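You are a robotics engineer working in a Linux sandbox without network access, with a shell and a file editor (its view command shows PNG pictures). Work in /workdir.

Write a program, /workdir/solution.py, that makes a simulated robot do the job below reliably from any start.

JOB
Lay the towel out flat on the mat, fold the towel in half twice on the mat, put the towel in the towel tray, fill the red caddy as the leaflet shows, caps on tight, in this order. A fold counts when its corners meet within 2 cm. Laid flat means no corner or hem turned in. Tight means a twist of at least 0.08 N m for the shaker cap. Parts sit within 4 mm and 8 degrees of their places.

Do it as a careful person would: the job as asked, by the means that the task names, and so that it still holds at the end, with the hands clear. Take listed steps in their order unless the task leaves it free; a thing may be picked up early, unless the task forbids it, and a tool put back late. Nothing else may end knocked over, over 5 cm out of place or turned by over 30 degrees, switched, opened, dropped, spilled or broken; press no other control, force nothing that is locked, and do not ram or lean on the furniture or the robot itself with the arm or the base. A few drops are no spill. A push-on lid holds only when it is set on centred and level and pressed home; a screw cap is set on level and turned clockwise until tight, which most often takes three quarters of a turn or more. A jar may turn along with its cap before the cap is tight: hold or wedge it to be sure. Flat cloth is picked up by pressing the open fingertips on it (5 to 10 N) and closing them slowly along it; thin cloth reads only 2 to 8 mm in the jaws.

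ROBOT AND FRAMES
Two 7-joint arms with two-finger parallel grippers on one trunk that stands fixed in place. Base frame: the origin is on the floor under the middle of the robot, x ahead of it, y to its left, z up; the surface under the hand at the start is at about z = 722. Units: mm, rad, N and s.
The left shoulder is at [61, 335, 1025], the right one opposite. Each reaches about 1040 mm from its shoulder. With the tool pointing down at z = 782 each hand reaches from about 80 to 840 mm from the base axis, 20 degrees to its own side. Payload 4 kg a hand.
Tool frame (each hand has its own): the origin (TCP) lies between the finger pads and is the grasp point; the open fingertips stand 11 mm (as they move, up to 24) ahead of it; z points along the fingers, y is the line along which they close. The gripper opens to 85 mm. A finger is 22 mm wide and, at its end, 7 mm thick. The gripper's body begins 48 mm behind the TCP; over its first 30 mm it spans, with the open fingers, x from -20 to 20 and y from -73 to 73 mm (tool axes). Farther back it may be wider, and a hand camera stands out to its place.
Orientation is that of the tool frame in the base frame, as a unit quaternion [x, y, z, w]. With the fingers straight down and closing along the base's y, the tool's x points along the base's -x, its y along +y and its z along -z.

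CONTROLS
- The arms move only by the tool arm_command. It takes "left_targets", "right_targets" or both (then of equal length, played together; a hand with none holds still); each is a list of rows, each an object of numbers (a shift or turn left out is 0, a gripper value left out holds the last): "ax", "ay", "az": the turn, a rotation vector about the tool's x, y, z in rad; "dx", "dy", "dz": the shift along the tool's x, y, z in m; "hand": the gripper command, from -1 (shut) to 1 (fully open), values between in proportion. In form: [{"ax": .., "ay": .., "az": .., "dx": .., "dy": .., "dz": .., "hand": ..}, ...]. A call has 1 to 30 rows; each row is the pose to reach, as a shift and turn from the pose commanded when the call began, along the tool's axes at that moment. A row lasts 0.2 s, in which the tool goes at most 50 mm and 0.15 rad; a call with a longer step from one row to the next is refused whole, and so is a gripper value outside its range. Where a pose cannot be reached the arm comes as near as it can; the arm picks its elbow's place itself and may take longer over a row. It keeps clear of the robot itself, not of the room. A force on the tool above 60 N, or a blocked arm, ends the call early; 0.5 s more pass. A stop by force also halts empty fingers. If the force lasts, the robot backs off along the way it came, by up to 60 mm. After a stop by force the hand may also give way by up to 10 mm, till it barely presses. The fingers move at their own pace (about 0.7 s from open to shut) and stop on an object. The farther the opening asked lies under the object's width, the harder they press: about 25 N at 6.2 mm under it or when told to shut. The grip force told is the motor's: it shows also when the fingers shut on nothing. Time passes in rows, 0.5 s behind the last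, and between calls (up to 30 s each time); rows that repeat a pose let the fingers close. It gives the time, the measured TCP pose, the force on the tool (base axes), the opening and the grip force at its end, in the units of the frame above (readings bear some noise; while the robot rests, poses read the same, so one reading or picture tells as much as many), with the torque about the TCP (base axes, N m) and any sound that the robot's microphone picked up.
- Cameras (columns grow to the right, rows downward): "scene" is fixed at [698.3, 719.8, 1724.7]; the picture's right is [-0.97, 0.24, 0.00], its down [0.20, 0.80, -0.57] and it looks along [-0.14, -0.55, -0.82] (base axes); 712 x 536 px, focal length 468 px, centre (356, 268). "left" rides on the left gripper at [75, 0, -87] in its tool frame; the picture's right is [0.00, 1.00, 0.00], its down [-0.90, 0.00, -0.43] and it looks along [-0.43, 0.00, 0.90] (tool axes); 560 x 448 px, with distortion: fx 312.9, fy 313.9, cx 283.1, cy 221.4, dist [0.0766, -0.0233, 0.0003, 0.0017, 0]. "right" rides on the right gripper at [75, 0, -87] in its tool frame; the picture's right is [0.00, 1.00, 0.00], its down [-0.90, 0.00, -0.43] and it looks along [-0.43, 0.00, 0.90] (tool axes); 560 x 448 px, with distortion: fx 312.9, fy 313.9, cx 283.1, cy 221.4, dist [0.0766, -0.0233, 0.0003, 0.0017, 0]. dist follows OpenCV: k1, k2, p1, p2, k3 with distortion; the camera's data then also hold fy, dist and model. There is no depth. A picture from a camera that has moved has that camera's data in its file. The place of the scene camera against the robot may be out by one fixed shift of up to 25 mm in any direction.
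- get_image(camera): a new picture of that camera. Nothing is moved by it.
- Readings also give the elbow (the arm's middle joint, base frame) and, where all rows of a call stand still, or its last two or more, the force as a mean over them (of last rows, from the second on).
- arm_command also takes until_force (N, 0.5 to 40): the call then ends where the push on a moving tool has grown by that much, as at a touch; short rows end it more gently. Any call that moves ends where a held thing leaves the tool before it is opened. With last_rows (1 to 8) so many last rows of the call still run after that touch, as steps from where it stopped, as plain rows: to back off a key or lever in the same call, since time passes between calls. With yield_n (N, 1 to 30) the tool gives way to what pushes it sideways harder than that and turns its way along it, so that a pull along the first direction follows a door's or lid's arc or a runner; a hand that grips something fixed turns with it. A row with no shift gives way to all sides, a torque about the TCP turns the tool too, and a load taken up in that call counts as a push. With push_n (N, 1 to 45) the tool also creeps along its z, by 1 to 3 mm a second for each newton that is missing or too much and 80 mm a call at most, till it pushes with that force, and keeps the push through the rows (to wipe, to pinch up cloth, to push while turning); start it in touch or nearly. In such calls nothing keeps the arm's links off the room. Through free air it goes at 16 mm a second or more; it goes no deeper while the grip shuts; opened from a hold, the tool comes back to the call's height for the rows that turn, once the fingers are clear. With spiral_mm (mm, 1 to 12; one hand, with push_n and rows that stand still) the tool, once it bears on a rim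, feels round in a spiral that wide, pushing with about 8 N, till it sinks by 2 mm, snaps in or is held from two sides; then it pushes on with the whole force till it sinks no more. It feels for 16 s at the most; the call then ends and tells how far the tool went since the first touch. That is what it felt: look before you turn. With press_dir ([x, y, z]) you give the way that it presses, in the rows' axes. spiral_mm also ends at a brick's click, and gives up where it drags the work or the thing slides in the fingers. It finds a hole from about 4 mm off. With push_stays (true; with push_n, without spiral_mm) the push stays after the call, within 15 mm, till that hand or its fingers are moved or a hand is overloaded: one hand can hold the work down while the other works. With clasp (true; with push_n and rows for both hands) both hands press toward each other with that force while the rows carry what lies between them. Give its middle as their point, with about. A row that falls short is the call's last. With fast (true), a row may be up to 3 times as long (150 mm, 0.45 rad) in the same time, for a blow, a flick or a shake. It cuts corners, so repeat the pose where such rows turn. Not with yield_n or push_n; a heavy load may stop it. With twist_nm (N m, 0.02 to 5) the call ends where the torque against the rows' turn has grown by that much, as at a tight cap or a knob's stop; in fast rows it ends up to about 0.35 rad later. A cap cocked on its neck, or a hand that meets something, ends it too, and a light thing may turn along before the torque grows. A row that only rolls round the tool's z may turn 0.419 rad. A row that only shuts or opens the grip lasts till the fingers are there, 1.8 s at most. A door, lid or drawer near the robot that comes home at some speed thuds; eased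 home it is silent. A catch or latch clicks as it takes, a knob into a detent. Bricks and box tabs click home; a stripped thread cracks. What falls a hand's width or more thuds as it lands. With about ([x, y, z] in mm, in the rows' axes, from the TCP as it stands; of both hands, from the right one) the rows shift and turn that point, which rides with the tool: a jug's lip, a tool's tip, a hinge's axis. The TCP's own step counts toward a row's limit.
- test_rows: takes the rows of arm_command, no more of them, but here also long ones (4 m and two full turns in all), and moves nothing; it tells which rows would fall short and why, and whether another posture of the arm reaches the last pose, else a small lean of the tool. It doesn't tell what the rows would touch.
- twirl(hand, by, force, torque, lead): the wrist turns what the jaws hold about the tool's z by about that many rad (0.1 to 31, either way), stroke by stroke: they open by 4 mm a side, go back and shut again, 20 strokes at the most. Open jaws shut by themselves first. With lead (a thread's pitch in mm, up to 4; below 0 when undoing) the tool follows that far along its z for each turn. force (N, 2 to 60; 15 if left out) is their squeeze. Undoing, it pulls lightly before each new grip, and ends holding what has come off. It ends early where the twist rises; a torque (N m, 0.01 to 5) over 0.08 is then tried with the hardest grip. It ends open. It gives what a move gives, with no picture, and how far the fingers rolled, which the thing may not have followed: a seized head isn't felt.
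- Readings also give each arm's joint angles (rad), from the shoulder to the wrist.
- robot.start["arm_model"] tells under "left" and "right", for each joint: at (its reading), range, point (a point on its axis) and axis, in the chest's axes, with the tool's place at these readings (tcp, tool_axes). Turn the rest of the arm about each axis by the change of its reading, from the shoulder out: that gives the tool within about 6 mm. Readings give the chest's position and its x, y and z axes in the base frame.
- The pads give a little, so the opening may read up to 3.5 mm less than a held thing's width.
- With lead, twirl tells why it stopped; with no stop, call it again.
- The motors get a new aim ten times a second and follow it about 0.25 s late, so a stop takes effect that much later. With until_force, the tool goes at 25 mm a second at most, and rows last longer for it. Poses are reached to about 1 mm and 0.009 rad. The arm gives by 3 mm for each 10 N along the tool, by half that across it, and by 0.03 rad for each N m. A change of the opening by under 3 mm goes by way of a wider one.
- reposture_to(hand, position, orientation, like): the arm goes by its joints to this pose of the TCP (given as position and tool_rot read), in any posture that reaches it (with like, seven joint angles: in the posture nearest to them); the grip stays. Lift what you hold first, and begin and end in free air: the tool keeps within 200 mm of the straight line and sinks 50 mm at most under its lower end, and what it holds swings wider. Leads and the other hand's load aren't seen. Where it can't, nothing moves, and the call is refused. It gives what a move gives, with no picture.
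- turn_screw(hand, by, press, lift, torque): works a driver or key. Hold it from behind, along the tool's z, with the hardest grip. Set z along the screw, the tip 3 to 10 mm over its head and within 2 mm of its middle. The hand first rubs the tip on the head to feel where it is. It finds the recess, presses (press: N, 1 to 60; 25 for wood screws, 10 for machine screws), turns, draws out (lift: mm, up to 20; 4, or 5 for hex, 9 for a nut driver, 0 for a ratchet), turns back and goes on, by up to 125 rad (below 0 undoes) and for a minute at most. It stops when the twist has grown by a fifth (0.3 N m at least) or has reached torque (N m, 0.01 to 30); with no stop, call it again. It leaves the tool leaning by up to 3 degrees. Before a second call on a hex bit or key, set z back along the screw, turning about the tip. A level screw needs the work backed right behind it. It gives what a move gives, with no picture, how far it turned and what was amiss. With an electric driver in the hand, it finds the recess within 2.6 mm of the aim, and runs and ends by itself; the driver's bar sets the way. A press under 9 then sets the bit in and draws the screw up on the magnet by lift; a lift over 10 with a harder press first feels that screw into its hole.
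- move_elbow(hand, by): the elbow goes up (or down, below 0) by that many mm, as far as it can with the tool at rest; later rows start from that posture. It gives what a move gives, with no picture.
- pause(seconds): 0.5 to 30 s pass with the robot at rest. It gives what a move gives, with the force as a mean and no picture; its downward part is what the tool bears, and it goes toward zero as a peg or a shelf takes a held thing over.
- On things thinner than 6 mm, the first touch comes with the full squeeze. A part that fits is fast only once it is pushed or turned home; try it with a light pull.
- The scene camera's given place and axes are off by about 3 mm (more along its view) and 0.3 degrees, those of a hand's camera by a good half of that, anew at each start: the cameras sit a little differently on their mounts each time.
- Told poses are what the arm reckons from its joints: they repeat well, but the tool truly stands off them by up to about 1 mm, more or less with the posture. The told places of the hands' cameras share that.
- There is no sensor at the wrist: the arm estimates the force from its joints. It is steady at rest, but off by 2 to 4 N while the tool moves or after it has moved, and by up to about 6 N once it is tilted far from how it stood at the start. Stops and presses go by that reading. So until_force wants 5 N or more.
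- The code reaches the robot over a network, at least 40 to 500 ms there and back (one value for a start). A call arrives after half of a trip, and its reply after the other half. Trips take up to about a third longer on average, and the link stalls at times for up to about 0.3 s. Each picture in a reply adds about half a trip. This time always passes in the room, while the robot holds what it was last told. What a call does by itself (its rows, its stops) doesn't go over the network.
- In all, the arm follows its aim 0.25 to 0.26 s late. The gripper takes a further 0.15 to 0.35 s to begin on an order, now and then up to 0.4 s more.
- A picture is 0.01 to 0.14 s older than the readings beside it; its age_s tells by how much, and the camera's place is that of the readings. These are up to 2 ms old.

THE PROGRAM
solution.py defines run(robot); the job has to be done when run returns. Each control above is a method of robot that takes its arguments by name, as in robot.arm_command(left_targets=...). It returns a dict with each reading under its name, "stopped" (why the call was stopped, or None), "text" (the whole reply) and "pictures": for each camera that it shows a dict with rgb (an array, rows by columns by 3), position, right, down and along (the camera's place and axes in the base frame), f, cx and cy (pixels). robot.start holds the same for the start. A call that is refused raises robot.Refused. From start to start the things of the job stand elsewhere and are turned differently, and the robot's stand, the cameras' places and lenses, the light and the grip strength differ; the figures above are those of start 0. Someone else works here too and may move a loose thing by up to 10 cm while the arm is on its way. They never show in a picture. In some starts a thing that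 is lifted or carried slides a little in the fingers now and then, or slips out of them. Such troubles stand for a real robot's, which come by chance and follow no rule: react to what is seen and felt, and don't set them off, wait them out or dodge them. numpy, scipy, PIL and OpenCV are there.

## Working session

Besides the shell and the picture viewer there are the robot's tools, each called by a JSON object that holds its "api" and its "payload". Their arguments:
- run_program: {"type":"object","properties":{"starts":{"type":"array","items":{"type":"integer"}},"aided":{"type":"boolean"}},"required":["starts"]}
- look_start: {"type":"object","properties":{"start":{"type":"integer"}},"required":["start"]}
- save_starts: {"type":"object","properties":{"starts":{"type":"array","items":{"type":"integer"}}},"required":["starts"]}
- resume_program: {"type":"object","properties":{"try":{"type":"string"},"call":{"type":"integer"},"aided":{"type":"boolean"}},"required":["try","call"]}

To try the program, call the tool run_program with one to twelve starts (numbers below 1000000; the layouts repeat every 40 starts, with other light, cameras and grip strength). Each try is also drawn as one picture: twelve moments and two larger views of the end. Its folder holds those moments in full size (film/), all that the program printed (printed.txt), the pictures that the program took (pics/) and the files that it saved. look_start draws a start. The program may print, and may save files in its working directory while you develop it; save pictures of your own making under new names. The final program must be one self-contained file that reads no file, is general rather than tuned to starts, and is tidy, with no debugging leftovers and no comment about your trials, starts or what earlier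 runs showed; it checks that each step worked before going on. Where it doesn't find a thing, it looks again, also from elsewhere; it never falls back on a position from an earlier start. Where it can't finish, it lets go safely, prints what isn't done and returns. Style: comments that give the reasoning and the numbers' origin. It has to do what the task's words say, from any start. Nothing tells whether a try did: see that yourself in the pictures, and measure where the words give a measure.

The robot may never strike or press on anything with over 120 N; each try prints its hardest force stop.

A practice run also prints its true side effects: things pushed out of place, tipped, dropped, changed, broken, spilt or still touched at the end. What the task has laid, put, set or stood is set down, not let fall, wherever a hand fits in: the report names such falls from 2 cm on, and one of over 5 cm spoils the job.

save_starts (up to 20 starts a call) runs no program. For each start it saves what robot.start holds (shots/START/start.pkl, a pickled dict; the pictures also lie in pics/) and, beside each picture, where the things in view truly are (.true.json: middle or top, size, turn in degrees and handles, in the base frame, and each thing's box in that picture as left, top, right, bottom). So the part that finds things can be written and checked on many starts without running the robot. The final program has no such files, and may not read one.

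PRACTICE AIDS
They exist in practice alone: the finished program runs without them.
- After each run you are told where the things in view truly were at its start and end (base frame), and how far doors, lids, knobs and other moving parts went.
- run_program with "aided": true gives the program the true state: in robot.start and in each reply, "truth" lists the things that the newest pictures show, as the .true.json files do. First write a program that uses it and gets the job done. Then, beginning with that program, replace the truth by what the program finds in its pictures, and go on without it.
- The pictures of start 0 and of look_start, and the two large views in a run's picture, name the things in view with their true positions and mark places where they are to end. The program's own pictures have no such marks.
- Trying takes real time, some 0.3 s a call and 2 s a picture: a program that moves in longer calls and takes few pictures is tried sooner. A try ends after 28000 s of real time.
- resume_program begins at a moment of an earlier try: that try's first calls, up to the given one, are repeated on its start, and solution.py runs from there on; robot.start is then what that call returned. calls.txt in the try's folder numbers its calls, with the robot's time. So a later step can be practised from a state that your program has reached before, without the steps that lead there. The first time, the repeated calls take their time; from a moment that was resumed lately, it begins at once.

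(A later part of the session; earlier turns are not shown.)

```bash
cd /workdir; cat src/b_view.py src/c_table.py src/e_shapes.py src/f_caddy.py
```

```text
class View:
    """One picture with the geometry of its camera."""

    def __init__(self, picture):
        self.rgb = np.asarray(picture["rgb"], np.float32)
        self.origin = vec(*picture["position"])
        axes = np.array([picture[k] for k in ("right", "down", "along")], float)
        u, _, vt = np.linalg.svd(axes)
        self.axes = u @ vt
        self.matrix = np.array([[picture["f"], 0.0, picture["cx"]],
                                [0.0, picture.get("fy", picture["f"]), picture["cy"]], [0.0, 0.0, 1.0]])
        self.dist = np.array(picture.get("dist", np.zeros(5)), float)
        self.height, self.width = self.rgb.shape[:2]
        self.last_row = 420.0       # below this the gripper, or what it holds, is in the way

    def corrected(self, error):
        """The same picture with the camera shifted (mm) and turned (mm at 300 mm) in its own axes."""
        view = copy.copy(self)
        view.origin, view.axes = self.origin + error[:3] @ self.axes, turn(error[3:] / 300.0) @ self.axes
        return view

    def project(self, points):
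        """Pixels of base-frame points; points behind the camera land far outside the picture."""
        local = (np.asarray(points, float) - self.origin) @ self.axes.T
        depth = np.maximum(local[..., 2], 1e-3)
        x, y = np.clip(local[..., 0] / depth, -1.6, 1.6), np.clip(local[..., 1] / depth, -1.6, 1.6)
        k1, k2, p1, p2, k3 = self.dist
        r2 = x * x + y * y
        radial = 1.0 + np.minimum(r2, 1.6) * (k1 + np.minimum(r2, 1.6) * (k2 + np.minimum(r2, 1.6) * k3))
        u = x * radial + 2 * p1 * x * y + p2 * (r2 + 2 * x * x)
        v = y * radial + p1 * (r2 + 2 * y * y) + 2 * p2 * x * y
        return np.stack([u * self.matrix[0, 0] + self.matrix[0, 2],
                         v * self.matrix[1, 1] + self.matrix[1, 2]], -1)

    def rays(self, pixels):
        pixels = np.asarray(pixels, np.float64).reshape(-1, 1, 2)
        flat = cv2.undistortPoints(pixels, self.matrix, self.dist).reshape(-1, 2)
        rays = np.c_[flat, np.ones(len(flat))] @ self.axes
        return rays / np.linalg.norm(rays, axis=1, keepdims=True)

    def on_plane(self, pixels, z):
        rays = self.rays(pixels)
        return self.origin + rays * ((z - self.origin[2]) / np.minimum(rays[:, 2], -1e-3))[:, None]

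    def colours(self):
        return colours_of(self.rgb)

    def towel_mask(self):
        """Yellow pixels in or near a broad yellow patch. The room's yellow posts are under 17 pixels wide."""
        def disc(size):
            return cv2.getStructuringElement(cv2.MORPH_ELLIPSE, (size, size))
        yellow = (yellowness(cv2.GaussianBlur(self.rgb, (0, 0), 0.8)) > 0).astype(np.uint8)
        return cv2.dilate(yellow & cv2.dilate(cv2.erode(yellow, disc(17)), disc(81)), np.ones((3, 3)))

    def colours_at(self, points):
        """The colour in which the picture shows each point, and whether it shows it at all."""
        pixels = self.project(points)
        seen = ~self.hidden(pixels)
        u, v = (np.where(seen, pixels[..., i] + 0.5, 0.0).astype(int) for i in (0, 1))
        return np.where(seen, self.colours[v, u], OTHER_COLOUR), seen

    def hidden(self, pixels):
        """Where a hand's camera sees nothing of the table: past its border or behind the open fingers."""
        u, v = pixels[..., 0], pixels[..., 1]
        fingers = (v > 252.0) & (np.abs(u - self.matrix[0, 2]) > 98.0)
        return (u < 2.0) | (u > self.width - 3.0) | (v < 2.0) | (v > self.last_row) | fingers


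def yellowness(rgb):
    """Above 0 on yellow: red and green about equal, and both well over blue. Overexposed yellow pales."""
    r, g, b = rgb[..., 0], rgb[..., 1], rgb[..., 2]
    over_blue = 0.76 * g + 0.8 * np.maximum(g - 215.0, 0.0) - b - 4.0
    return np.minimum(np.minimum(over_blue, 3.0 * (g - 0.66 * r)), 3.0 * (1.16 * r - g))


def contours_of(score, least=30.0):
    """Outer borders of the regions where a picture of scores is above 0, to a third of a pixel,
    the largest first."""
    fine = cv2.resize(cv2.GaussianBlur(score, (0, 0), 0.6), None, fx=3, fy=3, interpolation=cv2.INTER_LINEAR)
    found = cv2.findContours((fine > 0).astype(np.uint8), cv2.RETR_EXTERNAL, cv2.CHAIN_APPROX_NONE)[0]
    found = sorted((c for c in found if cv2.contourArea(c) > 9 * least), key=cv2.contourArea, reverse=True)
    return [(c[:, 0] - 1.0) / 3.0 for c in found]


def area_of(polygon):
    return 0.5 * float(np.sum(polygon[:, 0] * np.roll(polygon[:, 1], -1) - polygon[:, 1] * np.roll(polygon[:, 0], -1)))


def resampled(polygon, step):
    """A closed line with evenly spaced points, anticlockwise."""
    polygon = ndimage.uniform_filter1d(polygon, 3, axis=0, mode="wrap")
    closed = np.vstack([polygon, polygon[:1]])[::1 if area_of(polygon) > 0 else -1]
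    along = np.r_[0.0, np.cumsum(np.linalg.norm(np.diff(closed, axis=0), axis=1))]
    marks = np.arange(0.0, along[-1], step)
    return np.stack([np.interp(marks, along, closed[:, i]) for i in (0, 1)], 1)


def tips_of(line, span, widest):
    """Indices of the outward points of an anticlockwise line whose angle, taken `span` points to
    either side, is under `widest`."""
    before, after = np.roll(line, span, 0) - line, np.roll(line, -span, 0) - line
    angle = np.arctan2(after[:, 0] * before[:, 1] - after[:, 1] * before[:, 0], np.sum(after * before, 1))
    angle = angle % (2 * np.pi)
    return np.flatnonzero((angle < widest) & (angle == ndimage.minimum_filter1d(angle, span + 1, mode="wrap")))


def fit_line(points):
    """A point and the direction of the line through most of the points; outliers lose their weight."""
    weights = np.ones(len(points))
    for _ in range(6):
        middle = weights @ points / weights.sum()
        along = np.linalg.svd((points - middle) * np.sqrt(weights)[:, None], full_matrices=False)[2][0]
        weights = 1.0 / (1.0 + ((points - middle) @ left_of(along) / 1.5) ** 2)
    return middle, along * np.sign(along @ (points[-1] - points[0]) + 1e-9)


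def crossing(a, b):
    """Where two lines, each a point and a direction, cross."""
    return a[0] + a[1] * ((b[0] - a[0]) @ left_of(b[1])) / (a[1] @ left_of(b[1]))


def carve(views, points):
    """Those points that no picture shows beside the towel and all but one show on it. Far things
    that are yellow too shift between the pictures, and so drop out."""
    seen = np.zeros(len(points), int)
    for view in views:
        mask, pixels = view.towel_mask, view.project(points)
        u, v = (np.clip(np.round(pixels[:, i]).astype(int), 0, n - 1) for i, n in ((0, view.width), (1, view.height)))
        on = (mask[v, u] > 0) & (np.abs(pixels - np.c_[u, v]).max(1) < 1.0)
        keep = on | view.hidden(pixels)
        points, seen = points[keep], (seen + on)[keep]
    return points[seen >= max(len(views) - 1, min(len(views), 2))]


def grid(low, high, step):
    return np.stack(np.meshgrid(*(np.arange(a, b, step) for a, b in zip(low, high)), indexing="ij"), -1).reshape(-1, len(low))


class Chart:
    """A level window on the table. x grows with the row and y with the column."""

    def __init__(self, low, high, step):
        self.low, self.step = vec(*low), step
        self.xy = np.stack(np.meshgrid(np.arange(low[0], high[0], step), np.arange(low[1], high[1], step),
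                                       indexing="ij"), -1)

    def sample(self, view, image, z):
        """A picture's values on the plane at height z, and where that plane is seen."""
        pixels = view.project(np.dstack([self.xy, np.full(self.xy.shape[:2], z)])).astype(np.float32)
        return cv2.remap(image, pixels[..., 0], pixels[..., 1], cv2.INTER_LINEAR), ~view.hidden(pixels)


def find_mat(views):
    """The middle of the blue mat. Its edges are where the share of blue drops, so things on it don't matter."""
    chart = Chart((150.0, -450.0), (1050.0, 550.0), 3.0)
    blue = np.zeros(chart.xy.shape[:2], bool)
    for view in views:
        r, b = view.rgb[..., 0], view.rgb[..., 2]
        score, seen = chart.sample(view, 0.8 * b - r - 8.0, MAT_Z)
        blue |= seen & (score > 0)
    labels, count = ndimage.label(ndimage.binary_opening(blue, iterations=3))
    if count == 0:
        return None
    blue = labels == 1 + np.argmax(np.bincount(labels.ravel())[1:])
    ends = [np.flatnonzero(blue.sum(axis) > 90.0 / chart.step)[[0, -1]] for axis in (1, 0)]
    ends = chart.low[:, None] + np.array(ends) * chart.step
    return ends.mean(1) if np.all(np.abs(ends[:, 1] - ends[:, 0] - MAT_SIZE) < 40.0) else None


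def rim_of(centre, yaw, more=0.0, count=12):
    """Points along each of the four sides of the tray's rim, `more` mm further out."""
    along = np.linspace(-0.85, 0.85, count)
    sides = [np.c_[np.full(count, a), along] for a in (-1, 1)] + [np.c_[along, np.full(count, a)] for a in (-1, 1)]
    return centre + np.array(sides) * (TRAY_SIZE / 2 + more) @ turn(UP * yaw)[:2, :2].T


def find_tray(view, near):
    """The tray's middle and the heading of its long side, or None. Its rim is lighter than the
    table on all four sides, which no other edge in view is."""
    chart = Chart(near - 330.0, near + 330.0, 1.5)
    light, seen = chart.sample(view, np.log(view.rgb.mean(2) + 10.0), TRAY_TOP)

    def best(centres, yaws, play):
        rim = ndimage.maximum_filter(light, play)
        found = []
        for yaw in yaws:
            on, off = (tuple(np.moveaxis(np.clip((centres[:, None, None] + rim_of(0.0, yaw, more) - chart.low) / chart.step + 0.5,
                                                 0, len(light) - 1).astype(int), -1, 0)) for more in (0.0, play + 4.0))
            sides = np.mean(np.clip(rim[on] - light[off], -0.2, 0.5) * seen[off], 2)
            scores = sides.min(1) + sides.mean(1)
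            found.append((scores.max() / 2, centres[scores > scores.max() - 0.02].mean(0), yaw))
        return max(found, key=lambda find: find[0])
    _, centre, yaw = best(grid(near - 150.0, near + 150.0, 6.0), np.arange(-1.57, 1.57, 0.05), 5)
    score, centre, yaw = best(grid(centre - 9.0, centre + 9.0, 1.0), yaw + np.arange(-0.06, 0.061, 0.01), 1)
    return (centre, float(wrap(yaw, np.pi))) if score > 0.12 else None


# Colours by hue in degrees. The parts' paints lie 20 degrees or more apart in every light.
OTHER_COLOUR, WHITE, RED, ORANGE, YELLOW, GREEN, TEAL, BLUE, PURPLE = range(9)
HUES = {RED: (-20, 11), ORANGE: (11, 34), YELLOW: (34, 66), GREEN: (95, 163),
        TEAL: (163, 198), BLUE: (198, 236), PURPLE: (245, 310)}


def colours_of(rgb):
    """The colour of each pixel. White is told from the grey table, and the bag roll's blue from the
    paler mat, by their own levels in this picture."""
    hue, saturation, value = cv2.split(cv2.cvtColor(cv2.GaussianBlur(rgb, (0, 0), 0.7) / 255.0, cv2.COLOR_RGB2HSV))
    hue = (hue + 30.0) % 360.0 - 30.0
    colours = np.full(hue.shape, OTHER_COLOUR, np.uint8)
    for colour, (low, high) in HUES.items():
        colours[(hue >= low) & (hue < high) & (saturation > 0.3) & (value > 0.13)] = colour
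    blue = colours == BLUE
    mat = np.median(saturation[blue]) if blue.sum() > 12000 else 0.36
    colours[blue & (saturation < mat + 0.06)] = OTHER_COLOUR
    grey = saturation < 0.25
    if grey.any():
        colours[grey & (value > np.clip(1.45 * np.percentile(value[grey], 35), 0.4, 0.6))] = WHITE
    return colours


def edge_points(view, image, pixels, normals, reach, signed):
    """Moves each pixel along its normal to the strongest step of the image within `reach` pixels.
    Returns the new pixels and the steps' heights. With `signed`, only steps down count."""
    along = np.arange(-reach - 1.0, reach + 1.1, 0.5)
    spread = np.c_[-normals[:, 1], normals[:, 0]][:, None, None] * vec(-1.5, 0.0, 1.5)[:, None]
    probes = (pixels[:, None, None] + normals[:, None, None] * along[:, None, None] + spread).astype(np.float32)
    probes = probes.reshape(len(pixels), -1, 2)
    values = cv2.remap(image, probes[..., 0], probes[..., 1], cv2.INTER_CUBIC)
    values = values.reshape(len(pixels), len(along), 3, -1).mean(2)
    steps, along = values[:, :-4] - values[:, 4:], along[2:-2]
    steps = steps[..., 0] if signed else np.linalg.norm(steps, axis=2)
    best = np.clip(np.argmax(steps * np.exp(-0.5 * (along / reach) ** 2), 1), 1, len(along) - 2)
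    before, peak, after = (steps[np.arange(len(pixels)), best + k] for k in (-1, 0, 1))
    offsets = along[best] + 0.25 * np.clip((before - after) / np.minimum(before - 2 * peak + after, -1e-3), -2.0, 2.0)
    return pixels + normals * offsets[:, None], np.where(view.hidden(pixels), 0.0, peak)


class Part:
    """A thing's shape: a profile of (height, radius, colour up to the next entry), swept round a
    circle or, for a box, round a rectangle. Its own frame lies at its middle with z up."""

    def __init__(self, name, profile, box=None):
        self.name, self.box = name, box
        self.height = max(z for z, _, _ in profile)
        self.radius = max(r for _, r, _ in profile) * (norm(box) if box else 1.0)
        section = np.array([heading(a) for a in np.arange(24) * np.pi / 12])
        facing = section
        if box:
            section = section / np.abs(section).max(1, keepdims=True)
            facing, section = np.trunc(section * 1.001), section * box
        self.vertices = np.vstack([np.c_[section * r, np.full(24, z - self.height / 2)] for z, r, _ in profile if r])
        rows = []
        for (z0, r0, colour), (z1, r1, _) in zip(profile, profile[1:] + profile[:1]):
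            length = np.hypot(z1 - z0, (r1 - r0) * (np.mean(box) if box else 1.0))
            if colour is None:
                continue
            count = int(np.ceil(length / 7.0))
            for k, t in enumerate((np.arange(count) + 0.5) / count):
                r, some = r0 + (r1 - r0) * t, slice(k % 2, None, 2)
                normals = np.c_[facing[some] * (z1 - z0), np.full(12, r0 - r1)]
                rows.append(np.c_[section[some] * r, np.full(12, z0 + (z1 - z0) * t - self.height / 2),
                                  normals / np.linalg.norm(normals, axis=1, keepdims=True),
                                  np.full(12, r * length / count), np.full(12, colour)])
        rows = np.vstack(rows)
        self.points, self.normals, self.areas, self.colours = rows[:, :3], rows[:, 3:6], rows[:, 6], rows[:, 7].astype(int)
        self.paints = np.setdiff1d(self.colours, [OTHER_COLOUR])

    def rests(self, upright):
        """The orientations in which it may stand, or lie, on the table."""
        yaws = np.arange(24) * np.pi / 12
        if upright:
            return [turn(UP * yaw) for yaw in (yaws[:12] if self.box else yaws[:1])]
        sides = [vec(0.0, np.pi / 2, 0.0)] + ([vec(np.pi / 2, 0.0, 0.0)] if self.box else [])
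        return [turn(UP * yaw) @ turn(side) for side in sides for yaw in (yaws[:12] if self.box else yaws)]

    def likeness(self, views, centres, rot):
        """For each centre, the share of the surface that has its colour in the pictures, less the
        share of a halo round it that has those colours too. 1 is a perfect match."""
        total, count = np.zeros(len(centres)), np.zeros(len(centres))
        points, normals, vertices = self.points @ rot.T, self.normals @ rot.T, self.vertices @ rot.T
        # White walls are in shade and look like the table. A label tells more than white does, and
        # its hole is all that tells the tape from the towel.
        worth = self.areas * np.select([self.colours == WHITE, self.colours == OTHER_COLOUR], [normals[:, 2] > 0.35, 8.0], 2.0)
        round_about = np.array([heading(a) for a in np.arange(12) * np.pi / 6])
        for view in views:
            eye = view.origin - centres
            eye /= np.linalg.norm(eye, axis=1, keepdims=True)
            weights = np.maximum(eye @ normals.T, 0.0) * worth
            colours, seen = view.colours_at(centres[:, None] + points)
            match = np.sum(weights * seen * (colours == self.colours), 1) / (np.sum(weights * seen, 1) + 1e-9)
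            across = np.cross(eye, view.axes[1])
            across /= np.linalg.norm(across, axis=1, keepdims=True)
            ways = round_about @ np.stack([across, np.cross(eye, across)], 1)
            halo, _ = view.colours_at(centres[:, None] + vertices[np.argmax(ways @ vertices.T, 2)] + ways * 4.5)
            in_view = np.sum(weights * seen, 1) > 0.7 * np.sum(weights, 1)
            total += in_view * (match - 0.7 * np.isin(halo, self.paints).mean(1))
            count += in_view
        return total / np.maximum(count, min(len(views), 2) * 0.7 + 0.3)

    def search(self, views, places, floor, upright=True):
        """The likeliest pose over these places on the table: (likeness, centre, orientation)."""
        best, rests = (-1.0, None, None), self.rests(upright)
        for rot in rests:
            centres = np.c_[places, np.zeros(len(places)) + floor - (self.vertices @ rot[2]).min()]
            # Only where some picture shows its colour on a point that faces up is it worth the whole test.
            probes = self.points[np.argsort(-(self.normals + 0.01 * self.points) @ rot[2])[:24:5]] @ rot.T
            hits = sum(np.isin(view.colours_at(centres[:, None] + probes)[0], self.paints).sum(1) for view in views)
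            order = np.argsort(-hits)[:1500]
            centres = centres[order[hits[order] >= 2]]
            if len(centres):
                scores = self.likeness(views, centres, rot)
                best = max(best, (scores.max(), centres[np.argmax(scores)], rot), key=lambda b: b[0])
        if best[1] is not None:
            centres = best[1] + np.c_[grid((-4.0, -4.0), (4.1, 4.1), 1.0), np.zeros(81)]
            scores = self.likeness(views, centres, best[2])
            best = (scores.max(), centres[scores > scores.max() - 0.02].mean(0), best[2])
        return best

    def silhouette(self, view, centre, rot):
        """Points in the part's frame along its outline in this picture, and the outline's normals there."""
        pixels = view.project(centre + self.vertices @ rot.T)
        hull = cv2.convexHull(pixels.astype(np.float32), returnPoints=False)[:, 0]
        hull = np.r_[hull, hull[0]]
        steps = np.diff(pixels[hull], axis=0)
        along = np.r_[0.0, np.cumsum(np.linalg.norm(steps, axis=1))]
        marks = (np.arange(60) + 0.5) / 60 * along[-1]
        steps = steps[np.searchsorted(along, marks) - 1]
        return (np.stack([np.interp(marks, along, self.vertices[hull, i]) for i in range(3)], 1),
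                np.c_[steps[:, 1], -steps[:, 0]] / np.linalg.norm(steps, axis=1, keepdims=True))

    def refine(self, views, centre, rot):
        """Fits the outline to the pictures' edges by a level shift and a turn. Returns the centre,
        the orientation and the share of the outline that has an edge within a pixel."""
        def posed(x):
            return centre + at(x, 0.0), turn(UP * x[2] / 30.0) @ rot
        x = np.zeros(4)     # the last lets the outline swell, so that blur doesn't pull it to one side
        for reach in (6.0, 4.0, 2.5):
            pos, now = posed(x)
            marks = []
            for view in views:
                points, normals = self.silhouette(view, pos, now)
                found, steps = edge_points(view, view.rgb, view.project(pos + points @ now.T), normals, reach, False)
                marks.append((view, points, normals, found, np.clip(steps / 30.0 - 0.2, 0.0, 1.0)))

            def misfit(x):
                pos, now = posed(x)
                return np.concatenate([(np.sum((view.project(pos + points @ now.T) - found) * normals, 1) + x[3]) * weights
                                       for view, points, normals, found, weights in marks] + [x * (0.1, 0.1, 0.1, 1.0)])
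            fit = least_squares(misfit, x, loss="cauchy", f_scale=0.3 * reach, max_nfev=15)
            x = fit.x
        weights = np.concatenate([mark[4] for mark in marks])
        return (*posed(x), float(np.mean((weights > 0.1) & (np.abs(fit.fun[:-4]) < 1.5 * weights))))


# Heights and radii in mm, measured in pictures from the side and from above.
ABSORBER = Part("absorber bottle", [(0, 0, WHITE), (0, 22, WHITE), (20, 22, ORANGE), (47, 22, WHITE), (53, 22, WHITE),
                                    (63, 13.7, WHITE), (75, 13.7, WHITE), (75, 0, None)])
EYEWASH = Part("eyewash bottle", [(0, 0, WHITE), (0, 18, WHITE), (23, 18, GREEN), (47, 18, WHITE), (53, 18, WHITE),
                                  (64, 9, WHITE), (75, 9, WHITE), (75, 0, None)])
BAG_ROLL = Part("bag roll", [(0, 0, BLUE), (0, 15, BLUE), (24, 15, WHITE), (46, 15, BLUE), (69, 15, BLUE),
                             (70, 14, BLUE), (70, 0, None)])
TUBE = Part("test strip tube", [(0, 0, PURPLE), (0, 10, PURPLE), (50, 10, WHITE), (50, 11, WHITE),
                                (59, 11, WHITE), (60, 10, WHITE), (60, 0, None)])
TAPE = Part("hazard tape", [(0, 15, YELLOW), (0, 27, YELLOW), (18, 27, YELLOW), (18, 15, None),
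                            (18, 9, OTHER_COLOUR), (18, 0, None)])
GLOVES = Part("glove pack", [(0, 0, TEAL), (0, 1, TEAL), (60, 1, TEAL), (60, 0, None)], box=(12.5, 22.5))
SHAKER_CAP = Part("shaker cap", [(0, 0, ORANGE), (0, 18.3, ORANGE), (13, 18.3, ORANGE), (15, 17, ORANGE), (15, 0, None)])
DUST_CAP = Part("dust cap", [(0, 0, GREEN), (0, 13.5, GREEN), (12, 13, GREEN), (20, 11, GREEN), (20, 0, None)])
PARTS = (TAPE, ABSORBER, EYEWASH, BAG_ROLL, GLOVES, TUBE, SHAKER_CAP, DUST_CAP)


# The caddy in its own frame: x along it, y toward the back row, z up from its foot. Measured by
# fitting pictures from several sides; the pockets are about 1.5 mm wider than their parts.
CADDY_FLOOR, CADDY_TOP = 5.0, 25.0
PLACES = {TAPE: (-59.0, -28.3), ABSORBER: (-52.0, 28.0), EYEWASH: (12.0, 28.0), BAG_ROLL: (64.0, 28.0),
          GLOVES: (14.0, -28.2), TUBE: (66.0, -28.0)}
POCKET_RADII = {ABSORBER: 22.8, EYEWASH: 18.7, BAG_ROLL: 15.8, TUBE: 10.8}
BOTTLE_OF = {SHAKER_CAP: ABSORBER, DUST_CAP: EYEWASH}
BLOCKS = (((-90.0, 2.0), (90.0, 60.0), CADDY_TOP), ((42.0, -60.0), (90.0, 2.0), CADDY_TOP),
          ((-3.0, -56.0), (31.0, -2.0), 20.0), ((-90.0, -60.0), (42.0, 2.0), CADDY_FLOOR))


def caddy_edges(filled):
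    """Points along the edges of the caddy's upper faces, and the level way out over each edge."""
    rows = []
    for a, b, z in (((90, 60), (-90, 60), CADDY_TOP), ((-90, 60), (-90, 2), CADDY_TOP), ((-90, 2), (-10, 2), CADDY_TOP),
                    ((42, 2), (42, -60), CADDY_TOP), ((42, -60), (90, -60), CADDY_TOP), ((90, -60), (90, 60), CADDY_TOP),
                    ((-90, -15), (-90, -60), CADDY_FLOOR), ((-90, -60), (-10, -60), CADDY_FLOOR)):
        a, b = at(a, z), at(b, z)
        rows += [np.r_[p, np.cross(unit(b - a), UP)] for p in np.linspace(a, b, int(norm(b - a) / 4.0))[1:-1]]
    for part, radius in POCKET_RADII.items():
        if part not in filled:
            ways = [at(heading(a), 0.0) for a in np.arange(32) * np.pi / 16]
            rows += [np.r_[at(PLACES[part], CADDY_TOP) + way * radius, -way] for way in ways]
    return np.array(rows)[:, :3], np.array(rows)[:, 3:]


def fit_caddy(views, pose, filled=(), calibrate=False):
    """Fits the caddy's edges, at each of which the red gets weaker. With `calibrate` the camera's error
    is fitted too: it turns with the hand from picture to picture, while the caddy stays.
    Returns the pose, the share of the edges that were found, and that error."""
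    points, outward = caddy_edges(filled)
    redness = [v.rgb[..., 0] - 0.5 * (v.rgb[..., 1] + v.rgb[..., 2]) for v in views]
    # Pixels of misfit per unit of each unknown: the caddy stands on the table, or at most 2 mm higher
    # on the mat, and a camera is a few mm off.
    doubt = np.r_[0.0, 0.0, 1.0, 0.5, 0.5, 0.0, np.full(3, 0.4), np.full(3, 0.8)] if calibrate else vec(0, 0, 3, 3, 3, 0)

    def posed(x):
        return pose[0] + x[:3], turn(x[3:6] / 100.0) @ pose[1], [v.corrected(x[6:]) if calibrate else v for v in views]
    x = np.zeros(len(doubt))
    for reach in (9.0, 6.0, 4.0, 2.0, 2.0):
        pos, rot, now = posed(x)
        marks = []
        for view, image in zip(now, redness):
            edges = pos + points @ rot.T
            pixels = view.project(edges)
            along = view.project(edges + np.cross(UP, outward) @ rot.T) - pixels
            normals = np.c_[-along[:, 1], along[:, 0]] / (np.linalg.norm(along, axis=1, keepdims=True) + 1e-9)
            found, steps = edge_points(view, image, pixels, normals, reach, True)
            marks.append((found, normals, steps > 8.0, ~view.hidden(pixels)))

        def misfit(x):
            pos, rot, now = posed(x)
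            return np.concatenate([np.sum((view.project(pos + points @ rot.T) - found) * normals, 1)[strong]
                                   for view, (found, normals, strong, _) in zip(now, marks)])
        # The pull of the doubts must not fade as that of outlying edges does.
        weights = 1.0 / np.sqrt(1.0 + (misfit(x) / (0.5 * reach)) ** 2)
        for _ in range(2):
            x = least_squares(lambda x: np.r_[misfit(x) * weights, x * (doubt + 0.01)], x, max_nfev=6).x
            weights = 1.0 / np.sqrt(1.0 + (misfit(x) / (0.2 * reach)) ** 2)
    share = np.sum(np.abs(misfit(x)) < 1.0) / max(sum(mark[3].sum() for mark in marks), 0.6 * len(points))
    return posed(x)[:2], float(share), x[6:]


def find_caddy(views, filled=()):
    """The caddy's pose from the red patch in the pictures, or None. Of the two ways round that the
    patch allows, the one with more edges wins."""
    chart = Chart((100.0, -200.0), (1050.0, 850.0), 2.0)
    points = np.dstack([chart.xy, np.full(chart.xy.shape[:2], TABLE_Z + 18.0)])
    patches = []
    for view in views:
        colours, seen = view.colours_at(points)
        labels, count = ndimage.label(ndimage.binary_closing(colours == RED, iterations=2))
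        if count:
            patch = labels == 1 + np.argmax(np.bincount(labels.ravel())[1:])
            if seen[ndimage.binary_dilation(patch, iterations=2)].all():
                middle, size, angle = cv2.minAreaRect(chart.xy[patch].astype(np.float32))
                patches.append((norm(np.sort(size) - (120.0, 180.0)), view, middle, np.radians(angle + 90.0 * (size[0] < size[1]))))
    if not patches:
        return None
    off, view, middle, yaw = min(patches, key=lambda patch: patch[0])
    fits = [fit_caddy([view], (at(middle, TABLE_Z + 0.5), turn(UP * (yaw + flip))), filled) for flip in (0.0, np.pi)]
    pose, share, _ = max(fits, key=lambda fit: fit[1])
    return pose if off < 35.0 and share > 0.4 else None
```

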